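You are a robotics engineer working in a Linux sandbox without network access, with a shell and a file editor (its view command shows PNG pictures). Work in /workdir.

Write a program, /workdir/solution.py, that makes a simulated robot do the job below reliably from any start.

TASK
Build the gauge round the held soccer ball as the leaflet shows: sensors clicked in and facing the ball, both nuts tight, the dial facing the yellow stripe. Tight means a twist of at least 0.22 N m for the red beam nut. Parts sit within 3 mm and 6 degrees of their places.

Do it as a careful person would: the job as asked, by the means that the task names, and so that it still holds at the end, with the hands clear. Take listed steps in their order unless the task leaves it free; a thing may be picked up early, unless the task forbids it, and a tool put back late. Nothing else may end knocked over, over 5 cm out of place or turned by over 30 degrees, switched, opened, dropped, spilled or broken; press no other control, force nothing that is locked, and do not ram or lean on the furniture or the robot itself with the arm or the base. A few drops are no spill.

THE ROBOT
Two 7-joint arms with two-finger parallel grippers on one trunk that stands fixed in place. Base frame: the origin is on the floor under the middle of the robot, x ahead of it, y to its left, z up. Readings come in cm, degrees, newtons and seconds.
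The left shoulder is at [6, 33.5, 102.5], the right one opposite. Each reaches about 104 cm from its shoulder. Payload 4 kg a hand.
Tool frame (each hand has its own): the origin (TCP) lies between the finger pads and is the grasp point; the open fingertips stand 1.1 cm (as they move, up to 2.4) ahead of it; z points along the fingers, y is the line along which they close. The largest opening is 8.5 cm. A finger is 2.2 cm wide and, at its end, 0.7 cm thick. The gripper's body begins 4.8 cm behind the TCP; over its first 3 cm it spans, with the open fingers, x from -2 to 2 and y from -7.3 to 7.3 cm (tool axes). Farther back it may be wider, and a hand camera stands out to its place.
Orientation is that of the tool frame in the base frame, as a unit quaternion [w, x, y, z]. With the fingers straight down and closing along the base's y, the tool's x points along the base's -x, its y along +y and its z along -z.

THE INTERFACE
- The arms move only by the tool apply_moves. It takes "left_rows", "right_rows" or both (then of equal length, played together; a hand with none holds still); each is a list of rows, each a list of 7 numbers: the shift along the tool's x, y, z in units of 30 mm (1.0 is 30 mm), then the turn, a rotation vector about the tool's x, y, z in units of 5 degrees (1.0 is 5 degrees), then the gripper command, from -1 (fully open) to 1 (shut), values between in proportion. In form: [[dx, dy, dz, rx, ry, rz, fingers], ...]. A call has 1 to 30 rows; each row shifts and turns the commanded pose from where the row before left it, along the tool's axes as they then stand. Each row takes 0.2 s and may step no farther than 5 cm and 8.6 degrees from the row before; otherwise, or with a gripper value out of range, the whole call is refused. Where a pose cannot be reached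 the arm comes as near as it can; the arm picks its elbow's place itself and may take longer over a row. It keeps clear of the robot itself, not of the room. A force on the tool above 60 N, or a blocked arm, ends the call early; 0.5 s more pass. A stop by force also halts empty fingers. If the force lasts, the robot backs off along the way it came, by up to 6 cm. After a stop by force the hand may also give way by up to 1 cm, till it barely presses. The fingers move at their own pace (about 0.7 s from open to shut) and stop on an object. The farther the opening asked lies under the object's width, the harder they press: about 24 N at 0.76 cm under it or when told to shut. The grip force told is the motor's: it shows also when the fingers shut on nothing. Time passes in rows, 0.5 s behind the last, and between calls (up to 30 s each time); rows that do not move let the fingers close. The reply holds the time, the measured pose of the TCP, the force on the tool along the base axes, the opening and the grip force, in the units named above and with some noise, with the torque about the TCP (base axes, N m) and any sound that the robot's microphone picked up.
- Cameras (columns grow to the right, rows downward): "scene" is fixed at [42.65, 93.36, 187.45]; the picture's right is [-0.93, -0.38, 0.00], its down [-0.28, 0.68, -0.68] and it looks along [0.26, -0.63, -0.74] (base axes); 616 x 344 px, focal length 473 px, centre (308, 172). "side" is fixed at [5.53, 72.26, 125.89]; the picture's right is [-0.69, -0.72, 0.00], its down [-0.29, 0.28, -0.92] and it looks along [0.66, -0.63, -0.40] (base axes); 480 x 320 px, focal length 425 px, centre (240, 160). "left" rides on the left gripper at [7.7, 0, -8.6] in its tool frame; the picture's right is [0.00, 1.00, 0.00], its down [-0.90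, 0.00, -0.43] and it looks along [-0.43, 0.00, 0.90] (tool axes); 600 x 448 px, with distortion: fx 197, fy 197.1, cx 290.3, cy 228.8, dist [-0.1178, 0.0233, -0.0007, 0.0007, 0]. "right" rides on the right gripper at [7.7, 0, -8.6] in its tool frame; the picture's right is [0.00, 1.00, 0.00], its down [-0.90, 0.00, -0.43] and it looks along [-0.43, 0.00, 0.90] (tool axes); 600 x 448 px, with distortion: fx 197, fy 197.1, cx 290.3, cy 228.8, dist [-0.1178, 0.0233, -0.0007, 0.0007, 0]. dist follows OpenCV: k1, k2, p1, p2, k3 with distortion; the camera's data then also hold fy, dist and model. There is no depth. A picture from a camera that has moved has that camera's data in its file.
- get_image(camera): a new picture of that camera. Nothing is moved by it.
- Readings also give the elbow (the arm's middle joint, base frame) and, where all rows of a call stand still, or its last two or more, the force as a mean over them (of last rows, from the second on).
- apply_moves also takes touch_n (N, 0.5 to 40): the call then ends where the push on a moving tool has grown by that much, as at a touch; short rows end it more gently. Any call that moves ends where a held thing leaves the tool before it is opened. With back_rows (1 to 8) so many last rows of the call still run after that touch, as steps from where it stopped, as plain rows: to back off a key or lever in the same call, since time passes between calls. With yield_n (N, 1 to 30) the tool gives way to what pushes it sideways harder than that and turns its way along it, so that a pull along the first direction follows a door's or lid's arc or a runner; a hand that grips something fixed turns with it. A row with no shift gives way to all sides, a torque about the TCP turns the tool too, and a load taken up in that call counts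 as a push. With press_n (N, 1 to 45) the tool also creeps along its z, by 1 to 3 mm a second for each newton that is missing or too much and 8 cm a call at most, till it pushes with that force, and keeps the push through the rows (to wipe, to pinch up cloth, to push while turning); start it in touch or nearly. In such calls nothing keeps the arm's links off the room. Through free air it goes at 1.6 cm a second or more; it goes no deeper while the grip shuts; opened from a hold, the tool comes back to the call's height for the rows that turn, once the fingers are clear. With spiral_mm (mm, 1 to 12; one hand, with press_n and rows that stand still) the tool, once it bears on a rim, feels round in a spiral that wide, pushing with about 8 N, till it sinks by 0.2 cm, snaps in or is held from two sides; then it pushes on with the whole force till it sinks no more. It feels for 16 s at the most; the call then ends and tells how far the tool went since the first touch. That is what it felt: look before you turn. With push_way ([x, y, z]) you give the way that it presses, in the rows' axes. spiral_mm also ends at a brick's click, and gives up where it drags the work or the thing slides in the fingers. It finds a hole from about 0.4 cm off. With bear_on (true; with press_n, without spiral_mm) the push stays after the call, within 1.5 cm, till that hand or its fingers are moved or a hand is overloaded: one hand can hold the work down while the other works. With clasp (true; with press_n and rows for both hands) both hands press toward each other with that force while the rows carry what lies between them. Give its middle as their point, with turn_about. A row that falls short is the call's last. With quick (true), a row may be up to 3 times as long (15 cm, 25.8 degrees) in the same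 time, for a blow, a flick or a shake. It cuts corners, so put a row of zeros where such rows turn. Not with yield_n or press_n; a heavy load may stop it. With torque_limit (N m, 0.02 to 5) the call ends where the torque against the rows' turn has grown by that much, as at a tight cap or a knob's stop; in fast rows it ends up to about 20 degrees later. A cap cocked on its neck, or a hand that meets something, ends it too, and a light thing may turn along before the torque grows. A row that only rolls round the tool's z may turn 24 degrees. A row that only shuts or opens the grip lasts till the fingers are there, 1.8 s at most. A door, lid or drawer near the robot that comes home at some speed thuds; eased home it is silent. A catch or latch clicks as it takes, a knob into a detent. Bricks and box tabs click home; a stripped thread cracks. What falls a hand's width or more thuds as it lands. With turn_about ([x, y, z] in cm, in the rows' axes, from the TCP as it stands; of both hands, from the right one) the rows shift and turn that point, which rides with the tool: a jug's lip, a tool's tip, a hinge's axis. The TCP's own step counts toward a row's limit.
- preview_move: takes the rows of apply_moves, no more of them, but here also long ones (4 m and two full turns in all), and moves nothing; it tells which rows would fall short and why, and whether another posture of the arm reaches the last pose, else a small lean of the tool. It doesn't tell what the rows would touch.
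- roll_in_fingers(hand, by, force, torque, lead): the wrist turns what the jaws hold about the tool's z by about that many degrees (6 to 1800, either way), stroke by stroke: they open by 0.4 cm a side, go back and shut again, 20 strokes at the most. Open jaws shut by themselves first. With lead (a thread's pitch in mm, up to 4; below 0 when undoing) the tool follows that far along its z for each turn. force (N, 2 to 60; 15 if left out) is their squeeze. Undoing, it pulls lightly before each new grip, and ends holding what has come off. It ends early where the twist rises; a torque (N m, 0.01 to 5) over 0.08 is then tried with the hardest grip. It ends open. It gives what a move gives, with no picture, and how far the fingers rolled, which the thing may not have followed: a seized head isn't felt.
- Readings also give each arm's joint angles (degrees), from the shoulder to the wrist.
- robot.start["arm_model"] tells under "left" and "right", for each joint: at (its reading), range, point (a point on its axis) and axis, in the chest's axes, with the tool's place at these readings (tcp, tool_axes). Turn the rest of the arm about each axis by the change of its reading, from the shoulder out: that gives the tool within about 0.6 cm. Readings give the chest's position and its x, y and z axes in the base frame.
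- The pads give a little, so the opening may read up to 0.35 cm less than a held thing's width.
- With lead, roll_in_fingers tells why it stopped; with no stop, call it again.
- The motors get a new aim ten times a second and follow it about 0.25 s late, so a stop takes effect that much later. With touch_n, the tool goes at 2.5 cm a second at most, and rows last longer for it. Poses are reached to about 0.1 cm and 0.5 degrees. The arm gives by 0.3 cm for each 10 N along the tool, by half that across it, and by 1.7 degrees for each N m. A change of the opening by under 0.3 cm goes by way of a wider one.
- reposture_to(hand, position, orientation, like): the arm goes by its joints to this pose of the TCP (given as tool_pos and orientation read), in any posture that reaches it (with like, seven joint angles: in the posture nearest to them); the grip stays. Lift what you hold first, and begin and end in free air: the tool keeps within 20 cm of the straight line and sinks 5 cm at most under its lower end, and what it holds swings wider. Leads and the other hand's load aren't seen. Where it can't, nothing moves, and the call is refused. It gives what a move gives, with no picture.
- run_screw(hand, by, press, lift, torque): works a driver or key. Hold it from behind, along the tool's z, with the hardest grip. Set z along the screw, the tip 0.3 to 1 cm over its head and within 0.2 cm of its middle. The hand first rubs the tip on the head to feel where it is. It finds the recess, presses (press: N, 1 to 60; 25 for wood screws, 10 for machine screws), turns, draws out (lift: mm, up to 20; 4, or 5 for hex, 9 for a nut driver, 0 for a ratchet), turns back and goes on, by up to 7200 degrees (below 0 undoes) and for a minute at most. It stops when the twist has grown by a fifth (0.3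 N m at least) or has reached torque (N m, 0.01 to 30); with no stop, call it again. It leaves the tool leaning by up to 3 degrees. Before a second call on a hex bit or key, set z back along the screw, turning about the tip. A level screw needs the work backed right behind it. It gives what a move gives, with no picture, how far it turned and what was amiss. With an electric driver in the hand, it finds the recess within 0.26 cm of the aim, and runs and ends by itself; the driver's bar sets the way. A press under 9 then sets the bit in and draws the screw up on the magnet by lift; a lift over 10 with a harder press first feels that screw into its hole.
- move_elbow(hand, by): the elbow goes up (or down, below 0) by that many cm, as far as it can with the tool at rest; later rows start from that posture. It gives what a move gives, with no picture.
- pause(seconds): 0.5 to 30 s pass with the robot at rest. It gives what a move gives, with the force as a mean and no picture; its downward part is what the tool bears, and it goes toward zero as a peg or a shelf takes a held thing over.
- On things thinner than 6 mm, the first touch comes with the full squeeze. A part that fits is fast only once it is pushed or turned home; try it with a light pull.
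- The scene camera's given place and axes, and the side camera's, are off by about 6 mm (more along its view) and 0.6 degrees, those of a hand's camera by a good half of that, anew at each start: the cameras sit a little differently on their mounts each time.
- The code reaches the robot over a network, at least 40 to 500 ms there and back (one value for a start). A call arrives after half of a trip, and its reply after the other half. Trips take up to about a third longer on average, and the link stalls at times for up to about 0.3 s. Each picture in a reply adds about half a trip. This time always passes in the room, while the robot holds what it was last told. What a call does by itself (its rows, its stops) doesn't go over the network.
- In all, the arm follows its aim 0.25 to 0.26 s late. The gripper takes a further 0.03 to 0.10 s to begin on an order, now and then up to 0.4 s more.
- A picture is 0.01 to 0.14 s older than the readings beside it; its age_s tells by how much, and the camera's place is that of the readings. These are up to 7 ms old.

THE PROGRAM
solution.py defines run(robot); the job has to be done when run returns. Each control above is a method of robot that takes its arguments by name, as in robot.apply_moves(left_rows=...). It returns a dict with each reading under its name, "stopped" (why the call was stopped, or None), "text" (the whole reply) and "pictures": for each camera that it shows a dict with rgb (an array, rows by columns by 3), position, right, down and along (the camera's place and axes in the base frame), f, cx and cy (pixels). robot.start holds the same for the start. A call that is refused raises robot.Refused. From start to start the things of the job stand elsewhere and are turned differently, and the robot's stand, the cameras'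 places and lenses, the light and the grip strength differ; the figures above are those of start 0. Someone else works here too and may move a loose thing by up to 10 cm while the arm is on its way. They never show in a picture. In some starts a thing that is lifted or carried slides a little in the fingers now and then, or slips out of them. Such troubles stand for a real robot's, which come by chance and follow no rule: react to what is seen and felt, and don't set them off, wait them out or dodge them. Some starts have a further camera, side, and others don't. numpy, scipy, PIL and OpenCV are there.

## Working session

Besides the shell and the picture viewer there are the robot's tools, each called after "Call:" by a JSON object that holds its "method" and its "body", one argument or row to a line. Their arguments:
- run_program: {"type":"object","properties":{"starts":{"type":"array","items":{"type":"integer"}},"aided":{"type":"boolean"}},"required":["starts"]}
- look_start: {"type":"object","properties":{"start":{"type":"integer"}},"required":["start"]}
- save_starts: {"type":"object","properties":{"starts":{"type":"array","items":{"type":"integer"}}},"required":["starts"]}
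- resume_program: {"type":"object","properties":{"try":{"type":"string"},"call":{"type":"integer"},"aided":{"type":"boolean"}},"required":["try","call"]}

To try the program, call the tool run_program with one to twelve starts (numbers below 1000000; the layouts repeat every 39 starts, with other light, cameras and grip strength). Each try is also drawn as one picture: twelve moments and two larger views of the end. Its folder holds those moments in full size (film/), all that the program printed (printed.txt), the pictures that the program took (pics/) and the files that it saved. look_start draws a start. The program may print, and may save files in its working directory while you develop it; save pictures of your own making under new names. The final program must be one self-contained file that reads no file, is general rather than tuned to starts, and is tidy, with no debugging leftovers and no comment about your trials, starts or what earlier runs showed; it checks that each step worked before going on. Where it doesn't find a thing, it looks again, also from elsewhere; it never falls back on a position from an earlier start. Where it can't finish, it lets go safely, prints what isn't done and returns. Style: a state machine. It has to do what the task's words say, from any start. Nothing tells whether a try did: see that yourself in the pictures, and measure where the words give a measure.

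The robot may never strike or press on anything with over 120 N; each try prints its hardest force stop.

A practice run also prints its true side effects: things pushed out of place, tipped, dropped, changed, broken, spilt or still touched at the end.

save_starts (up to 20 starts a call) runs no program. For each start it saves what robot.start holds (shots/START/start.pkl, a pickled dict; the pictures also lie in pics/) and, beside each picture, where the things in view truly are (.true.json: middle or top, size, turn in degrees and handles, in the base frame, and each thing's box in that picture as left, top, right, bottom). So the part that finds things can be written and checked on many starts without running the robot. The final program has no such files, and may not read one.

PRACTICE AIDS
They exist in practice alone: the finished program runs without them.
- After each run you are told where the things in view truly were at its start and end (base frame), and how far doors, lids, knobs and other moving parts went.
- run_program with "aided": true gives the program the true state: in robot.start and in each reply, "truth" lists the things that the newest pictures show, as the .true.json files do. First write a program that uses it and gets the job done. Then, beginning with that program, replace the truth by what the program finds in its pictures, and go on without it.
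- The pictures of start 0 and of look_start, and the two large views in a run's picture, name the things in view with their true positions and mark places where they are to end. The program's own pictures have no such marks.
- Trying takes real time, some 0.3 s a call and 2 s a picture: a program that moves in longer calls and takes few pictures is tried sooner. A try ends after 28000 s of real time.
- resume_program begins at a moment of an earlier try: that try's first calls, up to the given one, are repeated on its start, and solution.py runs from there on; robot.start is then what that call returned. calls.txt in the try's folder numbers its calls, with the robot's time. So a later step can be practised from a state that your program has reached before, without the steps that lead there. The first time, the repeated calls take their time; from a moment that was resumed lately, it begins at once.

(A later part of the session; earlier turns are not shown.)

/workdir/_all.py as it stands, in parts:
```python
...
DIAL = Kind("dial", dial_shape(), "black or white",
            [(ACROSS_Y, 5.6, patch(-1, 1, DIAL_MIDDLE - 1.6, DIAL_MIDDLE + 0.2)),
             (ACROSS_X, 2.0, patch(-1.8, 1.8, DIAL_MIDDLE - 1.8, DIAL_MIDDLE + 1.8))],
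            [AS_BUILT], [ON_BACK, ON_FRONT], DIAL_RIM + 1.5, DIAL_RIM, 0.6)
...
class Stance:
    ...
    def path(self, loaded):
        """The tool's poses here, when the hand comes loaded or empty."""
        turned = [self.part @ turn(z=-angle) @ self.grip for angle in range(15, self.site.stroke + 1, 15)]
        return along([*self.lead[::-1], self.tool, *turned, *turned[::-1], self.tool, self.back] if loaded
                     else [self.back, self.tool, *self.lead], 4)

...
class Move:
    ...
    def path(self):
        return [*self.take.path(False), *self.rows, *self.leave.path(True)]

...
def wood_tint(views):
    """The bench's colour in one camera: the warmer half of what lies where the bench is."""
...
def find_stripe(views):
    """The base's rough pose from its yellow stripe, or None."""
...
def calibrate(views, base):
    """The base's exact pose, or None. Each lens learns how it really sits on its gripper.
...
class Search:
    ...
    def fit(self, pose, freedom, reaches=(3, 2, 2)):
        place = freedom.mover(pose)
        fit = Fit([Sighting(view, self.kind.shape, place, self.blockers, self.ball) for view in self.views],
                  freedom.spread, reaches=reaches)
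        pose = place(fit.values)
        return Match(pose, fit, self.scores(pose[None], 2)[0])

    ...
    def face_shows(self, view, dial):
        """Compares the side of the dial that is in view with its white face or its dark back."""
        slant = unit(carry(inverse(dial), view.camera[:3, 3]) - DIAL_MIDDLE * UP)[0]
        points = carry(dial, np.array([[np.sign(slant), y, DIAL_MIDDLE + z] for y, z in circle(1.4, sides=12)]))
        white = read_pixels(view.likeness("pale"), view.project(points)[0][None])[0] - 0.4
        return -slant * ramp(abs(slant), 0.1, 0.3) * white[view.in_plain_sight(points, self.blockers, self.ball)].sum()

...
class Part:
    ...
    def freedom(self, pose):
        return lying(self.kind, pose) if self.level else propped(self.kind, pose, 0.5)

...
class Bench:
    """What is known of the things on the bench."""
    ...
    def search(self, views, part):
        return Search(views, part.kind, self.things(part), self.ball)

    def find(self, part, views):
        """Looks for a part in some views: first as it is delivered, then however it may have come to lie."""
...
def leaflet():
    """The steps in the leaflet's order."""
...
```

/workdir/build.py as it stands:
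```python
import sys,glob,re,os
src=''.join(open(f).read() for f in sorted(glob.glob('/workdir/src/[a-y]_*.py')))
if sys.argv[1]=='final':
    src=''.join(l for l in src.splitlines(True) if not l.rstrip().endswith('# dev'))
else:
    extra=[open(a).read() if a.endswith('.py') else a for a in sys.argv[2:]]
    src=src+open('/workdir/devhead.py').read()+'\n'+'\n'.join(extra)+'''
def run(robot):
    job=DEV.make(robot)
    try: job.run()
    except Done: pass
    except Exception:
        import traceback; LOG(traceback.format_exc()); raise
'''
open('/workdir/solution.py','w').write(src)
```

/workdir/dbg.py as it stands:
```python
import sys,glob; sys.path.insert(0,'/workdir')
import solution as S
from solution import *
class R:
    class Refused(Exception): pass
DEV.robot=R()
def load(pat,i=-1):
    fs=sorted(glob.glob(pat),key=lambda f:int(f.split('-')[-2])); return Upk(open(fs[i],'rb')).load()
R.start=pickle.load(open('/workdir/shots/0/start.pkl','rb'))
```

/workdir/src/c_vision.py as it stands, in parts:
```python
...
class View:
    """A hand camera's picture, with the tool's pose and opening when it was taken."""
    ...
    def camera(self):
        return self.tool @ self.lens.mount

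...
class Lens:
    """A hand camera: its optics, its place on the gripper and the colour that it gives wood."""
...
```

```bash
cd /workdir && sed -n 288,350p src/h_job.py; cat src/g_arm.py
```

```text
        totals = [(legs[first, source][1][i] + legs[second, target][1][i] + extra, first, second, i)
                  for first, second in itertools.product(self.arms.values(), repeat=2) for i, extra in enumerate(extras)]
        totals, found = sorted((total for total in totals if total[0] < np.inf), key=lambda total: total[0]), []
        for _ in range(10):
            if not totals or len(found) == most:
                break
            (_, first, second, i), both = totals.pop(0), []
            for arm, site in ((first, source), (second, target)):
                there = legs[arm, site][0]
                here = Options(kind, stop.but(poses=stop.poses[i]), arm.chain, there.cheapest_grips())
                both.append(self.moves_between(arm, part, *((there, here) if site is source else (here, there))))
            onward = both[0] and best_of(both[1], 1, 3)
            for move in both[0] if onward else ():
                move.cost += onward.price + extras[i]
            if onward and best_of(both[0], 1, 3):
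                found.append(best_of(both[0], 1, 3))
                totals = [total for total in totals if total[2] is not second or apart(*stop.poses[[i, total[3]]])[0] > 12]
        return found

    def fetches(self, part):
        """Moves that take a part out of an awkward place with whatever grip there is, to where there is a way on."""
        kind, room = part.kind.as_it_lies(part.pose), self.bench.room(part)
        stop = Site(self.bench.free_places(part, kind, kind.laid(part.pose), 2.9), straight_up(LIFT), room)
        sources = {arm: Options(kind, Site(part.pose, straight_up(1.2), room), arm.chain) for arm in self.arms.values()}

        def ends(arm, poses):
            return Options(kind, stop.but(poses=poses), arm.chain, sources[arm].cheapest_grips())

        costs = np.min([(ends(arm, stop.poses).by_pose() + source.least + kind.grips[2]).min(1)
                        for arm, source in sources.items()], 0) + [self.stop_cost(self.seat, pose) for pose in stop.poses]
        fallback = []
        while np.isfinite(costs.min(initial=np.inf)):
            pose = stop.poses[costs.argmin()]
            moves = [move for arm, source in sources.items() for move in self.moves_between(arm, part, source, ends(arm, pose))]
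            if moves and self.leads_on(part, pose):
                return moves
            fallback, judge = fallback or moves, part.kind if moves else kind
            costs[[judge.angle(other, pose) < 1 and abs(other - pose)[1, 3] < 40 for other in stop.poses]] = np.inf
        return fallback if self.step.detours < 2 else []

    def leads_on(self, part, pose):
        """Whether a part could be taken to its seat if it lay at a pose."""
        here, part.pose = part.pose, pose
        found = best_of(self.direct_moves(part), 1, 4) or any(self.detours(part, stop, 1) for stop in self.stops(part))
        part.pose = here
        return found

    # ----------------------------------------------------------------------- states: moving a part

    def approach(self):
        """Brings the open hand before the part and looks whether all is still as planned."""
        arm, part, take = self.arm, self.part, self.move.take
        self.make_room_for(arm)
        arm.open_to(take.opening)
        try:
            arm.go(take.back, self.room(arm), self.move.path, self.move.postures, self.move.strain)
        except NoWay:
            self.step.shunned.append(self.move)
            raise
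        view = arm.look()
        match = self.bench.search([view], part).near(take.part, part.freedom(take.part))
        DEV.match("approach", match, take.part, part.kind)  # dev
        if match.likely:


# --------------------------------------------------------------------------- driving an arm

GATES = np.array(list(itertools.product((38, 46, 54, 62), range(-45, 46, 15), (100, 111, 122))))    # where postures are changed


class Setback(Exception):
    """A step did not go as planned; the job takes stock and tries again."""


class NoWay(Setback):
    """An arm finds no clear way to a pose."""


class Arm:
    """One arm with its gripper and camera. aimed is the pose that the arm was last sent to."""

    def __init__(self, robot, hand, readings):
        self.robot, self.hand, self.readings = robot, hand, readings
        self.chain = Chain(robot.start, hand)
        self.lens = Lens(robot.start["pictures"][hand], self.tool)
        self.aimed, self.asked_opening = self.tool, WIDEST
        self.load = self.held = self.width = None   # the Part in the fingers, its pose in tool axes, its width there
        self.heard_snap = False

    def reading(self, name):
        return np.array(self.readings[f"{self.hand}_{name}"], float)

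    @property
    def tool(self):
        w, x, y, z = self.reading("orientation")
        pose = shift(*self.reading("tool_pos"))
        pose[:3, :3] = Rotation.from_quat([x, y, z, w]).as_matrix()
        return pose

    @property
    def posture(self):
        return self.reading("joint angles")

    @property
    def opening(self):
        return min(float(self.reading("gripper_width")), WIDEST)

    def grips(self, width):
        """Whether the fingers stand as far apart as they do on a part of this width."""
        return abs(self.opening - width + 0.1) < 0.35

    def twist(self, axis):
        """The torque on the tool about an upright axis through a point, in N m."""
        lever = (self.tool[:3, 3] - axis) / 100
        return (self.reading("wrist_torque") + np.cross(lever, self.reading("wrist_force")))[2]

    def balls(self):
        """The hand and its load as balls in tool axes."""
        if self.load is None:
            return gripper_balls(round(self.opening, 1))
        return loaded_balls(self.opening, self.load.kind, self.held)

    def bulk(self):
        """The whole arm as a few large balls in the base frame."""
        links = self.chain.links(self.chain.forward(self.posture[None])[1])[0]
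        hand = np.array([[0, 0, -2, 8.5], [3, 0, -12, 9.5], [0, 0, -22, 6]])
        return np.r_[np.c_[links, np.full(len(links), LINK_RADIUS)], np.c_[carry(self.tool, hand[:, :3]), hand[:, 3]]]

    def call(self, control, **arguments):
        """Runs one control; tells why it stopped, or None."""
        reply = getattr(self.robot, control)(**arguments)
        self.readings.update(reply)
        self.heard_snap |= "snap" in reply["text"] or "click" in reply["text"]
        LOG.call(self, control, arguments, reply)  # dev
        return reply["stopped"]

    def look(self):
        reply = self.robot.get_image(camera=self.hand)
        LOG.picture(self, reply["pictures"][self.hand], reply)  # dev
        return View(reply["pictures"][self.hand], self.lens, self.opening)

    def rows_to(self, tools, openings):
        steps = [inverse(a) @ b for a, b in zip([self.aimed, *tools], tools)]
        return {f"{self.hand}_rows": [[*(step[:3, 3] / 3).tolist(), *(rotation_vector(step) / 5).tolist(),
                                       float(np.clip(1 - 2 * opening / WIDEST, -1, 1))]
                                      for step, opening in zip(steps, openings)]}

    def can_follow(self, tools):
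        """Asks the robot whether the arm reaches all along a path."""
        corners = [tools[i] for i in sorted(set(np.linspace(0, len(tools) - 1, 30).round().astype(int)))]
        try:
            reply = self.robot.preview_move(**self.rows_to(corners, [self.asked_opening] * len(corners)))
        except self.robot.Refused:
            return False
        LOG.n += 1; LOG("  preview", reply["text"][:300])  # dev
        return "every row is in reach" in reply["text"]

    def play(self, tools, openings=None, **guards):
        """Sends the tool through poses, one row for each; tells why it stopped, or None."""
        openings = openings or [self.asked_opening] * len(tools)
        for first in range(0, len(tools), 30):
            path, self.asked_opening = tools[first:first + 30], openings[-1]
            stopped = self.call("apply_moves", **self.rows_to(path, openings[first:]), **guards)
            self.aimed = self.tool if stopped or "press_n" in guards else path[-1]
            if stopped:
                return stopped
        return None

    def glide(self, *tools, step=2.0, **guards):
        """Moves the tool in straight lines through poses."""
        return self.play(along([self.aimed, *tools], step)[1:], **guards)

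    def raise_elbow(self, by):
        self.call("move_elbow", hand=self.hand, by=by)

    def rows_at_once(self, tools):
        """How far to go along a path before looking at the elbow, which may swing out to the wall farther than thought."""
        elbows = self.chain.forward(self.chain.trace(self.posture[None], tools)[0][:, 0])[1][:, 3, 1]
        now = self.reading("elbow")[1]
        margin = now - BENCH_RIGHT - LINK_RADIUS - 1
        count = np.r_[np.flatnonzero(elbows < now - 0.35 * margin), len(tools)][0]
        return max(1, int(min(count, margin / 3) if margin < 18 else count))

    def fly(self, tools):
        """Plays poses through free air, where nothing should stop the arm."""
        while len(tools):
            if self.reading("elbow")[1] < BENCH_RIGHT + 15:
                self.raise_elbow(4)
            count = self.rows_at_once(tools)
            stopped, tools = self.play(tools[:count]), tools[count:]
            if stopped:
                raise Setback(stopped)
        distance, angle = apart(self.aimed, self.tool)
        self.aimed = between(self.aimed, self.tool, 0.3 if distance < 0.3 and angle < 1 else 1)
        if distance > 1.5 or angle > 5:
            raise Setback(f"the {self.hand} arm fell short")

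    def glide_freely(self, *tools, step=2.0):
        self.fly(along([self.aimed, *tools], step)[1:])

    def open_to(self, opening):
        return self.play([self.aimed], [opening])

    def pressing(self, force):
        """The arguments for a call that presses straight down."""
        return {"press_n": force, "push_way": (-self.aimed[2, :3]).tolist()}

    def back_out(self, room):
        """Draws the empty hand out of a tight place, straight along the clearest way."""
        self.aimed, balls = self.tool, self.balls()
        if room.tool_gaps(self.aimed[None], balls)[0] < ROOMY:
            back = -self.aimed[:3, 2]
            paths = [np.array([shift(*unit(way) * distance) @ self.aimed for distance in (1, 2.5, 4, 6, STAND_OFF)])
                     for way in (back, back + UP, UP, back - [2, 0, 0])]
            self.glide(max(paths, key=lambda path: np.minimum(room.tool_gaps(path, balls), 0.5).sum())[-1], touch_n=10)

    def try_way(self, goal, room, onward=(), most_strain=3.0):
        """Goes to a tool pose if the arm can follow a clear way there and then onward."""
        for rows, strains in ways(self.chain, room, self.balls(), self.aimed, goal, self.posture[None], onward,
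                                  self.load is not None):
            LOG("  strain", strains[0], most_strain)  # dev
            if strains[0] <= most_strain and self.can_follow([*rows, *onward]):
                DEV.predict(self, rows)  # dev
                self.fly(rows)
                DEV.compare(self)  # dev
                return True
        return False

    def swing(self, posture, cuts=5):
        """Goes straight in the joints to a posture; tells whether it got there.

        Where the tool would stray far from the straight line, the robot takes a way of its own. So this goes in pieces.
        """
        tools = self.chain.forward(np.linspace(self.posture, posture, 9))[0]
        places = tools[:, :3, 3]
        if np.linalg.norm(places - np.linspace(places[0], places[-1], 9), axis=1).max() < 4.5:
            x, y, z, w = Rotation.from_matrix(tools[-1, :3, :3]).as_quat().tolist()
            try:
                stopped = self.call("reposture_to", hand=self.hand, position=places[-1].tolist(),
                                    orientation=[w, x, y, z], like=posture.tolist())
            except self.robot.Refused:
                LOG("  refused", posture)  # dev
                cuts = min(cuts, 2)
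            else:
                self.aimed = self.tool
                LOG("  swung off", np.abs(self.posture - posture).max())  # dev
                if stopped:
                    raise Setback(stopped)
                return True
        return cuts > 0 and self.swing((self.posture + posture) / 2, cuts - 1) and self.swing(posture, cuts - 1)

    def swings(self, start, ends, room):
        """Postures through which the joints can go from one posture to the first of some others; none if not clear."""
        hub = np.array(self.robot.start["arm_model"][self.hand]["at"])
        for share, end in itertools.product((0, 0.6, 1), ends):
            middle = (start + end) / 2
            middle[:4] += share * (hub[:4] - middle[:4])
            tools, points, _ = self.chain.forward(np.r_[np.linspace(start, middle, 20), np.linspace(middle, end, 20)])
            gaps = np.minimum(room.tool_gaps(tools, self.balls()), room.gaps(self.chain.links(points), LINK_RADIUS))
            if (gaps > np.minimum(gaps[0] - 0.1 + 0.3 * np.arange(40), 2.5)).all():
                return [middle, end] if share else [end]
        return []

    def gates(self, tool, room):
        """A few poses in free air that point the tool the same way, the nearest first."""
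        poses = np.array([moved_to(tool, place) for place in GATES])
        wrists = GATES - self.chain.hand * tool[:3, 2]
        reach = np.linalg.norm(wrists - self.chain.shoulder, axis=1)
        costs = np.linalg.norm(GATES - tool[:3, 3], axis=1) + 4 * np.maximum(np.maximum(46 - reach, reach - 64), 0)
        costs += 3 * np.maximum(26 - wrists[:, 0], 0) + 20 * self.chain.rough_postures(poses)[1].min(1)
        costs[room.tool_gaps(poses, self.balls() + [0, 0, 0, 7]) < ROOMY] = np.inf
        for _ in range(4):
            if np.isfinite(costs.min()):
                yield poses[costs.argmin()]
                costs[np.linalg.norm(GATES - GATES[costs.argmin()], axis=1) < 16] = np.inf

    def retreats(self, room):
        """Rows that take the hand into free air, and the posture in which they end."""
        if room.tool_gaps(self.aimed[None], self.balls() + [0, 0, 0, 4])[0] >= ROOMY:
            yield [], self.posture
        for gate in (raised(self.aimed, 8), *self.gates(self.aimed, room), next(self.gates(moved_to(aim(0, 10), self.aimed[:3, 3]), room))):
            rows = Way(self.chain, room, self.balls(), self.aimed, gate, CARES[-1] if self.load else 0).rows()
            if rows is not None:
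                trail, strains = self.chain.trace(self.posture[None], rows, room)
                if strains[0] < 4:
                    yield rows, trail[-1, 0]

    def arrivals(self, goal, postures, room, onward):
        """Rows from free air to the goal, and the postures in which to begin them so as to end in one of those given."""
        for gate in self.gates(goal, room):
            rows = Way(self.chain, room, self.balls(), gate, goal).rows()
            if rows is not None:
                trail, strains = self.chain.trace(postures, [*rows[::-1], gate])
                starts = trail[-1, np.isfinite(strains)]
                if len(starts):
                    costs = self.chain.trace(starts, [gate, *rows, *onward], room)[1] + 0.05 * np.arange(len(starts))
                    costs += np.abs(starts - self.posture).max(1) / 300
                    yield [gate, *rows], starts[np.argsort(costs)[:(costs < costs.min() + 1).sum()]]

    def go_round(self, goal, postures, room, onward):
        """Draws back into free air, changes posture there and comes to the goal in one of the postures."""
        for rows, starts in self.arrivals(goal, postures, room, onward):
            for retreat, posture in self.retreats(room) if len(starts) else ():
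                if self.swings(posture, starts, room) and (not len(retreat) or self.can_follow(retreat)):
                    self.fly(retreat)
                    swings = self.swings(self.posture, starts, room)
                    if swings and all(map(self.swing, swings)) and self.can_follow([*rows, *onward]):
                        DEV.predict(self, rows)  # dev
                        self.fly(rows)
                        DEV.compare(self)  # dev
                        return
                    break
        raise NoWay(f"the {self.hand} arm finds no way to its next place")

    def go(self, goal, room, onward=(), postures=None, strain=0.7):
        """Goes to a tool pose, in a posture in which it can go onward, as those given can."""
        distance, angle = apart(self.aimed, goal)
        if distance < 0.3 and angle < 1 and not len(onward):
            return
        if self.reading("elbow")[1] < BENCH_RIGHT + 15:
            self.raise_elbow(8)
        if self.try_way(goal, room, onward, strain + 0.6):
            return
        if not self.load and room.tool_gaps(self.aimed[None], self.balls())[0] < 1.5:
            self.back_out(room)
        if postures is None:
            postures, strains = (value[0] for value in self.chain.rough_postures(goal[None]))
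            postures = self.chain.follow(postures[np.argsort(strains)[:8]], goal, 5)[0]
        self.go_round(goal, postures, room, onward)
```

Call:
{"method": "save_starts", "body": {
  "starts": [103,106,109]
}}

```text
shots/103: start.pkl, pics/000_scene.true.json, pics/000_right.true.json, pics/000_left.true.json, pics/000_side.true.json
shots/106: start.pkl, pics/000_scene.true.json, pics/000_right.true.json, pics/000_left.true.json, pics/000_side.true.json
shots/109: start.pkl, pics/000_scene.true.json, pics/000_right.true.json, pics/000_left.true.json, pics/000_side.true.json
```

```bash
cd /workdir && export OPENBLAS_NUM_THREADS=1 && cat devlog.py | head -70; cat devhead.py | head -120; cat src/a_geometry.py | sed -n 1,60p; grep -n "LEAFLET\|NEXT_TABLE\|FURNITURE" src/*.py
```

```text
import pickle,time,os,re
import numpy as np
from scipy.spatial.transform import Rotation
np.set_printoptions(precision=2,suppress=True,linewidth=250)
class Log:
    def __init__(s): s.f=None; s.n=0; s.pics=0; s.t=0; s.tag=''; s.truth=None
    def __call__(s,*a):
        if s.f is None: s.f=open('log.txt' if '/runs/' in os.getcwd() else '/dev/stdout','a')
        print(*[('%.2f'%x if isinstance(x,float) else x) for x in a],file=s.f,flush=True)
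    def call(s,arm,control,k,o):
        s.n+=1; h=arm.hand; s.t=o['time']
        g={a:(np.round(b,2).tolist()) for a,b in k.items() if not a.endswith('rows') and a not in('hand','position','orientation','like','push_way','turn_about')}
        n=len(k.get(h+'_rows',[])); extra=[l for l in o['text'].split('\n') if not re.match(r'(time|left|right|chest|stopped|truth)',l)]
        s(f"  #{s.n} t{o['time']} {h[0]} {control[:5]}{n or ''} {g or ''} p{np.array(o[h+'_tool_pos'])} F{o.get(h+'_mean force',o[h+'_wrist_force'])} T{o[h+'_wrist_torque']} w{o[h+'_gripper_width']}/{o[h+'_grasp_force']} J{np.round(o[h+'_joint angles']).astype(int).tolist()}",(o['stopped'] or '').replace('the commanded pose','cp')[:170],'|'.join(extra)[:300])
    def picture(s,arm,p,o={}):
        s.truth=o.get('truth')
        s.n+=1; s.pics+=1
        q={k:v for k,v in p.items() if k!='rgb'}
        import cv2
        cv2.imwrite(f'p{s.n:04d}.png',np.asarray(p['rgb'])[...,::-1])
        pickle.dump(dict(pic=q,hand=arm.hand,opening=arm.opening,given=arm.lens.given,mount=arm.lens.mount,wood=arm.lens.wood,held=arm.held,tag=s.tag,truth=s.truth),open(f'p{s.n:04d}.pkl','wb'))
        s(f"  #{s.n} picture {arm.hand}")
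LOG=Log()
def desc(T):
    z=T[:3,2]; return 'p%s yaw%.0f pitch%.0f %s'%(T[:3,3].round(1),np.degrees(np.arctan2(z[1],z[0])),np.degrees(np.arccos(np.clip(-z[2],-1,1))),'camup' if T[2,0]>0 else 'camdown')
def six(T): return '%s%s'%(T[:3,3].round(2),np.degrees(Rotation.from_matrix(T[:3,:3]).as_rotvec()).round(1))
import sys,os,glob,json,pickle,re,resource
sys.path.insert(0,'/workdir')
from devlog import *
def true_parts(things):
    out=[]
    for t in things:
        c=t['centre']; n=t['name']; y=t['yaw']; z0,z1=t['foot_top_z']; T=shift(c[0],c[1],z0)@turn(z=y)
        if n=='profile post': out.append((POST,shift(*c)@turn(z=y)@turn(x=-t['tilt'])@shift(z=-15.3)))
        if n=='square spacer': out.append((SPACER,T))
        if n=='sensor carrier': out.append((CARRIER,T@shift(-1.8)))
        if n=='gauge beam': out.append((BEAM,T))
        if n=='gauge bush': out.append((BUSH,T@shift(z=1.4)))
        if n=='red beam nut': out.append((NUT,T))
        if n=='distance sensor': out.append((SENSOR,T@shift(z=1.0)))
        if n=='dial gauge': out.append((DIAL,T@turn(z=90)@shift(z=3.6)))
    return out


class Pk(pickle.Pickler):
    def persistent_id(s,o):
        if o is DEV.robot: return 'robot'
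        if isinstance(o,View):
            if not hasattr(o,'file'):
                DEV.k+=1; o.file=os.path.abspath('view%d.pkl'%DEV.k)
                pickle.dump((o.smooth.astype(np.float16),o.tool,o.opening),open(o.file,'wb'))
            return (o.file,o.lens)
        if isinstance(o,Kind): return 'g:'+o.name.upper()
        if isinstance(o,type) and globals().get(o.__name__) is o and o.__module__==Job.__module__: return 'g:'+o.__name__
class Upk(pickle.Unpickler):
    seen={}
    def persistent_load(s,i):
        if isinstance(i,tuple):
            if (id(s),i[0]) not in s.seen:
                v=View.__new__(View); sm,v.tool,v.opening=pickle.load(open(i[0],'rb')); v.smooth=sm.astype(np.float32)
                v.file,v.lens=i; v.maps={}; v.gripper=Solids(gripper_boxes(v.opening)); s.__dict__.setdefault('mine',{})
                return s.mine.setdefault(i[0],v)
        return DEV.robot if i=='robot' else globals()[i[2:]]
class Dev:
    stop_after=None; script=None; at=None; then=None; robot=None; resumed=None
    def begin(s,job,state):
        job.steps=[t for t in job.steps if t.kind not in s.skip]
        if s.resumed: state=getattr(job,s.then or s.resumed)
        if s.script:
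            s.script(job); s.enter(job,job.finish); return getattr(job,s.then) if s.then else None
        return state
    def make(s,robot):
        st=robot.start; s.robot=robot
        s.start=int(re.findall(r'start(\d+)',os.getcwd())[-1])
        if st['time']==0: return Job(robot)
        fs=sorted(glob.glob('/workdir/runs/%s/st_%d-*%s.pkl'%(*s.load,s.at or '')),key=lambda f:int(f.split('-')[-2])); f=fs[0]
        job=Upk(open(f,'rb')).load(); s.resumed=f.split('-')[-1][:-4]; LOG.n=s.load[1]; LOG.t=st['time']
        job.arms['left'].readings.update(st); LOG('RESUMED',f,st['time'])
        for a in job.arms.values():
            if apart(a.aimed,a.tool)[0]>.4: a.aimed=a.tool
        return job
    k=0; bad=0; cap=2700
    def enter(s,job,state):
        LOG.tag='%s/%s'%(job.step.name if job.step else '',state.__name__); LOG('==',LOG.tag,'n',LOG.n,'cpu %.0f'%time.process_time(),'mem',resource.getrusage(0).ru_maxrss//1000)
        s.k+=1
        if True:
            r=job.arms['left'].readings; r.pop('pictures',None)
            Pk(open('st_%d-%.1f-%d-%s.pkl'%(LOG.n,LOG.t,s.k,state.__name__),'wb')).dump(job)
        s.bad+=state.__name__=='recover'
        if LOG.t>s.cap or s.bad>12: raise Done()
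        if state.__name__=='next_step':
            if s.stop_after is not None and sum(t.done for t in job.steps)>=s.stop_after: raise Done()
    def fill(s,job):
        import tools
        T=true_parts(tools.truth(s.start%39))
        for K,p in T:
            next(q for q in job.bench.parts if q.kind is K and q.pose is None).pose=p
        for q in job.bench.parts: q.note_hole()
        job.bench.place_block()
    def found(s,part,m):
        if m is None: return LOG('  found',part.kind.name,None)
        c=carry(m.pose,CENTRE[part.kind.name]); tr=''
        T=[t for t in s.truth or [] if t['name']==NAMES[part.kind.name]]
        if T: t=min(T,key=lambda t:np.linalg.norm(t['centre']-c)); tr='true %s tilt %s'%(t['centre'],t.get('tilt'))
        LOG('  found',part.kind.name,c.round(1),'lean %.0f yaw %.0f sup %.2f n %d sc %.2f'%(lean(m.pose),np.degrees(np.arctan2(m.pose[1,0],m.pose[0,0])),m.support,m.count,m.score),tr)
    def review(s,bench,view,near):
        o=[]
        for p in near:
            m=bench.search([view],p).fit(p.pose,p.freedom(p.pose))
            if m.samples>=40 and m.merit<.45: o.append('%s %d %.2f %.2f'%(p.kind.name,m.samples,m.support,m.score))
        if o: LOG('  review',' | '.join(o))
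    def match(s,name,m,pose,kind,frame=None):
        F=np.eye(4) if frame is None else frame.copy()
        if frame is None: F[:3,3]=carry(pose,kind.middle)
        tr=''
        if s.truth:
            c=carry(m.pose,CENTRE[kind.name]); T=[t for t in s.truth if t['name']==NAMES[kind.name]]
            if T:
                t=min(T,key=lambda t:np.linalg.norm(t['centre']-c)); tr='ERR %s tilt %s/%.0f'%((c-t['centre']).round(2),t.get('tilt'),lean(m.pose))
                if frame is not None: tr+=' prior %s'%(carry(pose,CENTRE[kind.name])-t['centre']).round(2)
        LOG('  match',name,six(inverse(F)@m.pose@inverse(pose)@F),'sup %.2f n %d sc %.2f'%(m.support,m.count,m.score),tr)
        pickle.dump(dict(pose=m.pose,prior=pose),open('m%04d.pkl'%LOG.n,'wb'))
    def nut(s,job):
        job.arm.look()
        if s.truth: LOG('  nuts',[(t['centre'],t['yaw'],t['tilt']) for t in s.truth if 'nut' in t['name'] and t['centre'][2]>90])
    skip=()
    def predict(s,arm,rows): s.q=arm.chain.trace(arm.posture[None],rows)[0][-1,0]
    def compare(s,arm):
        if np.abs(s.q-arm.posture).max()>6: LOG('  posture off',s.q.round(),arm.posture.round())
    @property
    def truth(s):
        t=LOG.truth
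        return t['things'] if isinstance(t,dict) and 'things' in t else t
NAMES=dict(post='profile post',spacer='square spacer',carrier='sensor carrier',beam='gauge beam',bush='gauge bush',nut='red beam nut',sensor='distance sensor',dial='dial gauge')
CENTRE={k:np.array(v,float) for k,v in dict(post=(0,0,15.3),spacer=(0,0,3),carrier=(1.8,0,1.3),beam=(0,0,.8),bush=(0,0,-.2),nut=(0,0,.9),sensor=(0,0,1.1),dial=(0,0,2.3)).items()}
class Done(Exception): pass
DEV=Dev()
"""Builds the ball gauge round the held soccer ball, in the order of the leaflet.

Lengths are in cm, forces in N and angles in degrees unless a name says otherwise.
A pose is a 4 x 4 matrix that takes a part's or a tool's own axes to the base frame.
"""
import copy
import functools
import itertools
import math

import cv2
import numpy as np
from scipy.spatial.transform import Rotation

cv2.setNumThreads(1)
DICE = np.random.default_rng(1)

# --------------------------------------------------------------------------- poses

UP = np.array([0.0, 0.0, 1.0])


def shift(x=0.0, y=0.0, z=0.0):
    pose = np.eye(4)
    pose[:3, 3] = x, y, z
    return pose


def turn(x=0.0, y=0.0, z=0.0):
    """The pose that turns about the rotation vector (x, y, z)."""
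    pose = np.eye(4)
    pose[:3, :3] = cv2.Rodrigues(np.radians([x, y, z], dtype=float))[0]
    return pose


def nudge(six):
    """The pose for three shifts and a rotation vector."""
    pose = turn(*six[3:])
    pose[:3, 3] = six[:3]
    return pose


def inverse(pose):
    back = np.eye(4)
    back[:3, :3] = pose[:3, :3].T
    back[:3, 3] = -pose[:3, :3].T @ pose[:3, 3]
    return back


def carry(pose, points):
    """Points under one pose, or under each of a stack of poses."""
    moved = points @ np.swapaxes(pose[..., :3, :3], -1, -2)
    return moved + (pose[:3, 3] if pose.ndim == 2 else pose[..., None, :3, 3])


def rotation_vector(pose):
    return np.degrees(Rotation.from_matrix(pose[:3, :3]).as_rotvec())


def apart(a, b):
src/d_motion.py:9:NEXT_TABLE = box(BENCH_FRONT, 130, BENCH_LEFT + 3, 150, BENCH_TOP, BENCH_TOP + 6)      # with the things on it
src/d_motion.py:10:LEAFLET = shift(105.5, 25, 86) @ turn(y=30), np.array([1.5, 22, 16]), False
src/d_motion.py:12:FURNITURE = [BENCH, WALL, NEXT_TABLE, LEAFLET, TRUNK]
src/f_finding.py:283:        self.shown = [view.open_pixels([*boxes, LEAFLET, NEXT_TABLE], self.ball) for view in self.views]
src/f_model.py:62:            return Room(FURNITURE + [box(BENCH_FRONT + 8, BENCH_BACK, -30, 10, BENCH_TOP, BENCH_TOP + 28)], balls)
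src/f_model.py:63:        return Room(FURNITURE + self.things(without), [[*self.ball, BALL_RADIUS], *balls])
src/f_model.py:115:        return poses[Room([LEAFLET, *self.things(part)], [*self.ball, BALL_RADIUS]).tool_gaps(poses, kind.balls) > clearance]
```

```bash
cd /workdir && export OPENBLAS_NUM_THREADS=1 && python3 build.py dev && cat > rp.py <<'E'
from dbg import *
import json,os
def tool_of(o,h):
    q=o[h+'_orientation']; T=np.eye(4); T[:3,:3]=Rotation.from_quat([*q[1:],q[0]]).as_matrix(); T[:3,3]=o[h+'_tool_pos']; return T
class Replay:
    def __init__(s,run):
        s.run=run; n=int(run.split('start')[1]); st=pickle.load(open(f'/workdir/shots/{n}/start.pkl','rb'))
        s.lens={h:Lens(st['pictures'][h],tool_of(st,h)) for h in('right','left')}
        s.files={int(os.path.basename(f).split('_')[0]):f for f in glob.glob(f'/workdir/runs/{run}/pics/*.png') if not os.path.basename(f).startswith('000')}
        s.ns=sorted(s.files)
    def view(s,n,opening=8.54):
        f=s.files[n]; p=json.load(open(f[:-3]+'json')); p['rgb']=cv2.imread(f)[...,::-1].copy()
        return View(p,s.lens[f[:-4].split('_')[-1]],opening)
    def survey(s):
        vs=[s.view(n) for n in s.ns[:11]]
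        s.lens['right'].wood=wood_tint(vs[:2]); s.lens['left'].wood=wood_tint(vs[2:3])
        s.bench=Bench([t.kind for t in leaflet()])
        s.bench.base=calibrate(vs,find_stripe(vs[:3])); s.views=vs
        return vs
E
cat > t50.py <<'E'
from rp import *
r=Replay('027_start109'); vs=r.survey()
for p in r.bench.parts: r.bench.find(p,vs)
d=[p for p in r.bench.parts if p.kind is DIAL][0]
s=r.bench.search(vs,d); print([round(s.face_shows(v,d.pose),2) for v in vs], r.lens['right'].wood)
for n in r.ns[11:]:
    v=r.view(n,5); s=r.bench.search([v],d)
    if np.linalg.norm(d.middle-v.camera[:3,3])<35:
        m=s.fit(d.pose,d.freedom(d.pose)); print(n,m.samples,round(m.merit,2),m.refuted,round(s.face_shows(v,d.pose),2))
E
timeout 300 python3 t50.py; cat runs/027_start109/printed.txt
```

```text
[np.float64(-0.0), np.float64(-0.0), np.float64(0.0), np.float64(-0.0), np.float64(0.0), np.float64(0.0), np.float64(-0.0), np.float64(0.0), np.float64(0.0), np.float64(0.0), np.float64(0.0)] [4.44 0.21 0.36]
68 0 0.0 False 0.0
76 10 0.35 False -0.0
123 0 0.0 False 0.0
125 0 0.0 False 0.0
141 58 0.54 False -0.12
147 0 0.0 False 0.0
150 0 0.0 False 0.0
179 0 0.0 False 0.0
181 0 0.0 False 0.0
186 74 0.63 False -0.0
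190 14 0.25 False 0.0
201 120 0.54 False -2.98
204 37 0.31 False -0.89
208 0 0.0 False 0.0
213 0 0.0 False 0.0
218 51 0.45 False -3.3
220 0 0.0 False 0.0
244 0 0.0 False 0.0
249 0 0.0 False 0.0
251 0 0.0 False 0.0
301 74 0.71 False -0.0
303 64 0.46 False -0.02
332 92 0.69 False -2.32
334 67 0.54 False -0.02
391 0 0.0 False -0.0
394 0 0.0 False 0.0
657 69 0.74 False 0.0
659 68 0.65 False -0.0
right carrier: it is not between the fingers
The gauge is built.
 sc 0.73 
  found dial [ 59.4 -49.3  80.5] lean 0 yaw -176 sup 0.64 n 197 sc 0.74 
  found sensor [ 58.8 -42.6  79.4] lean 0 yaw -85 sup 0.82 n 569 sc 0.71 
  found sensor [ 58.3 -37.1  79.3] lean 0 yaw -86 sup 0.89 n 485 sc 0.68 
```

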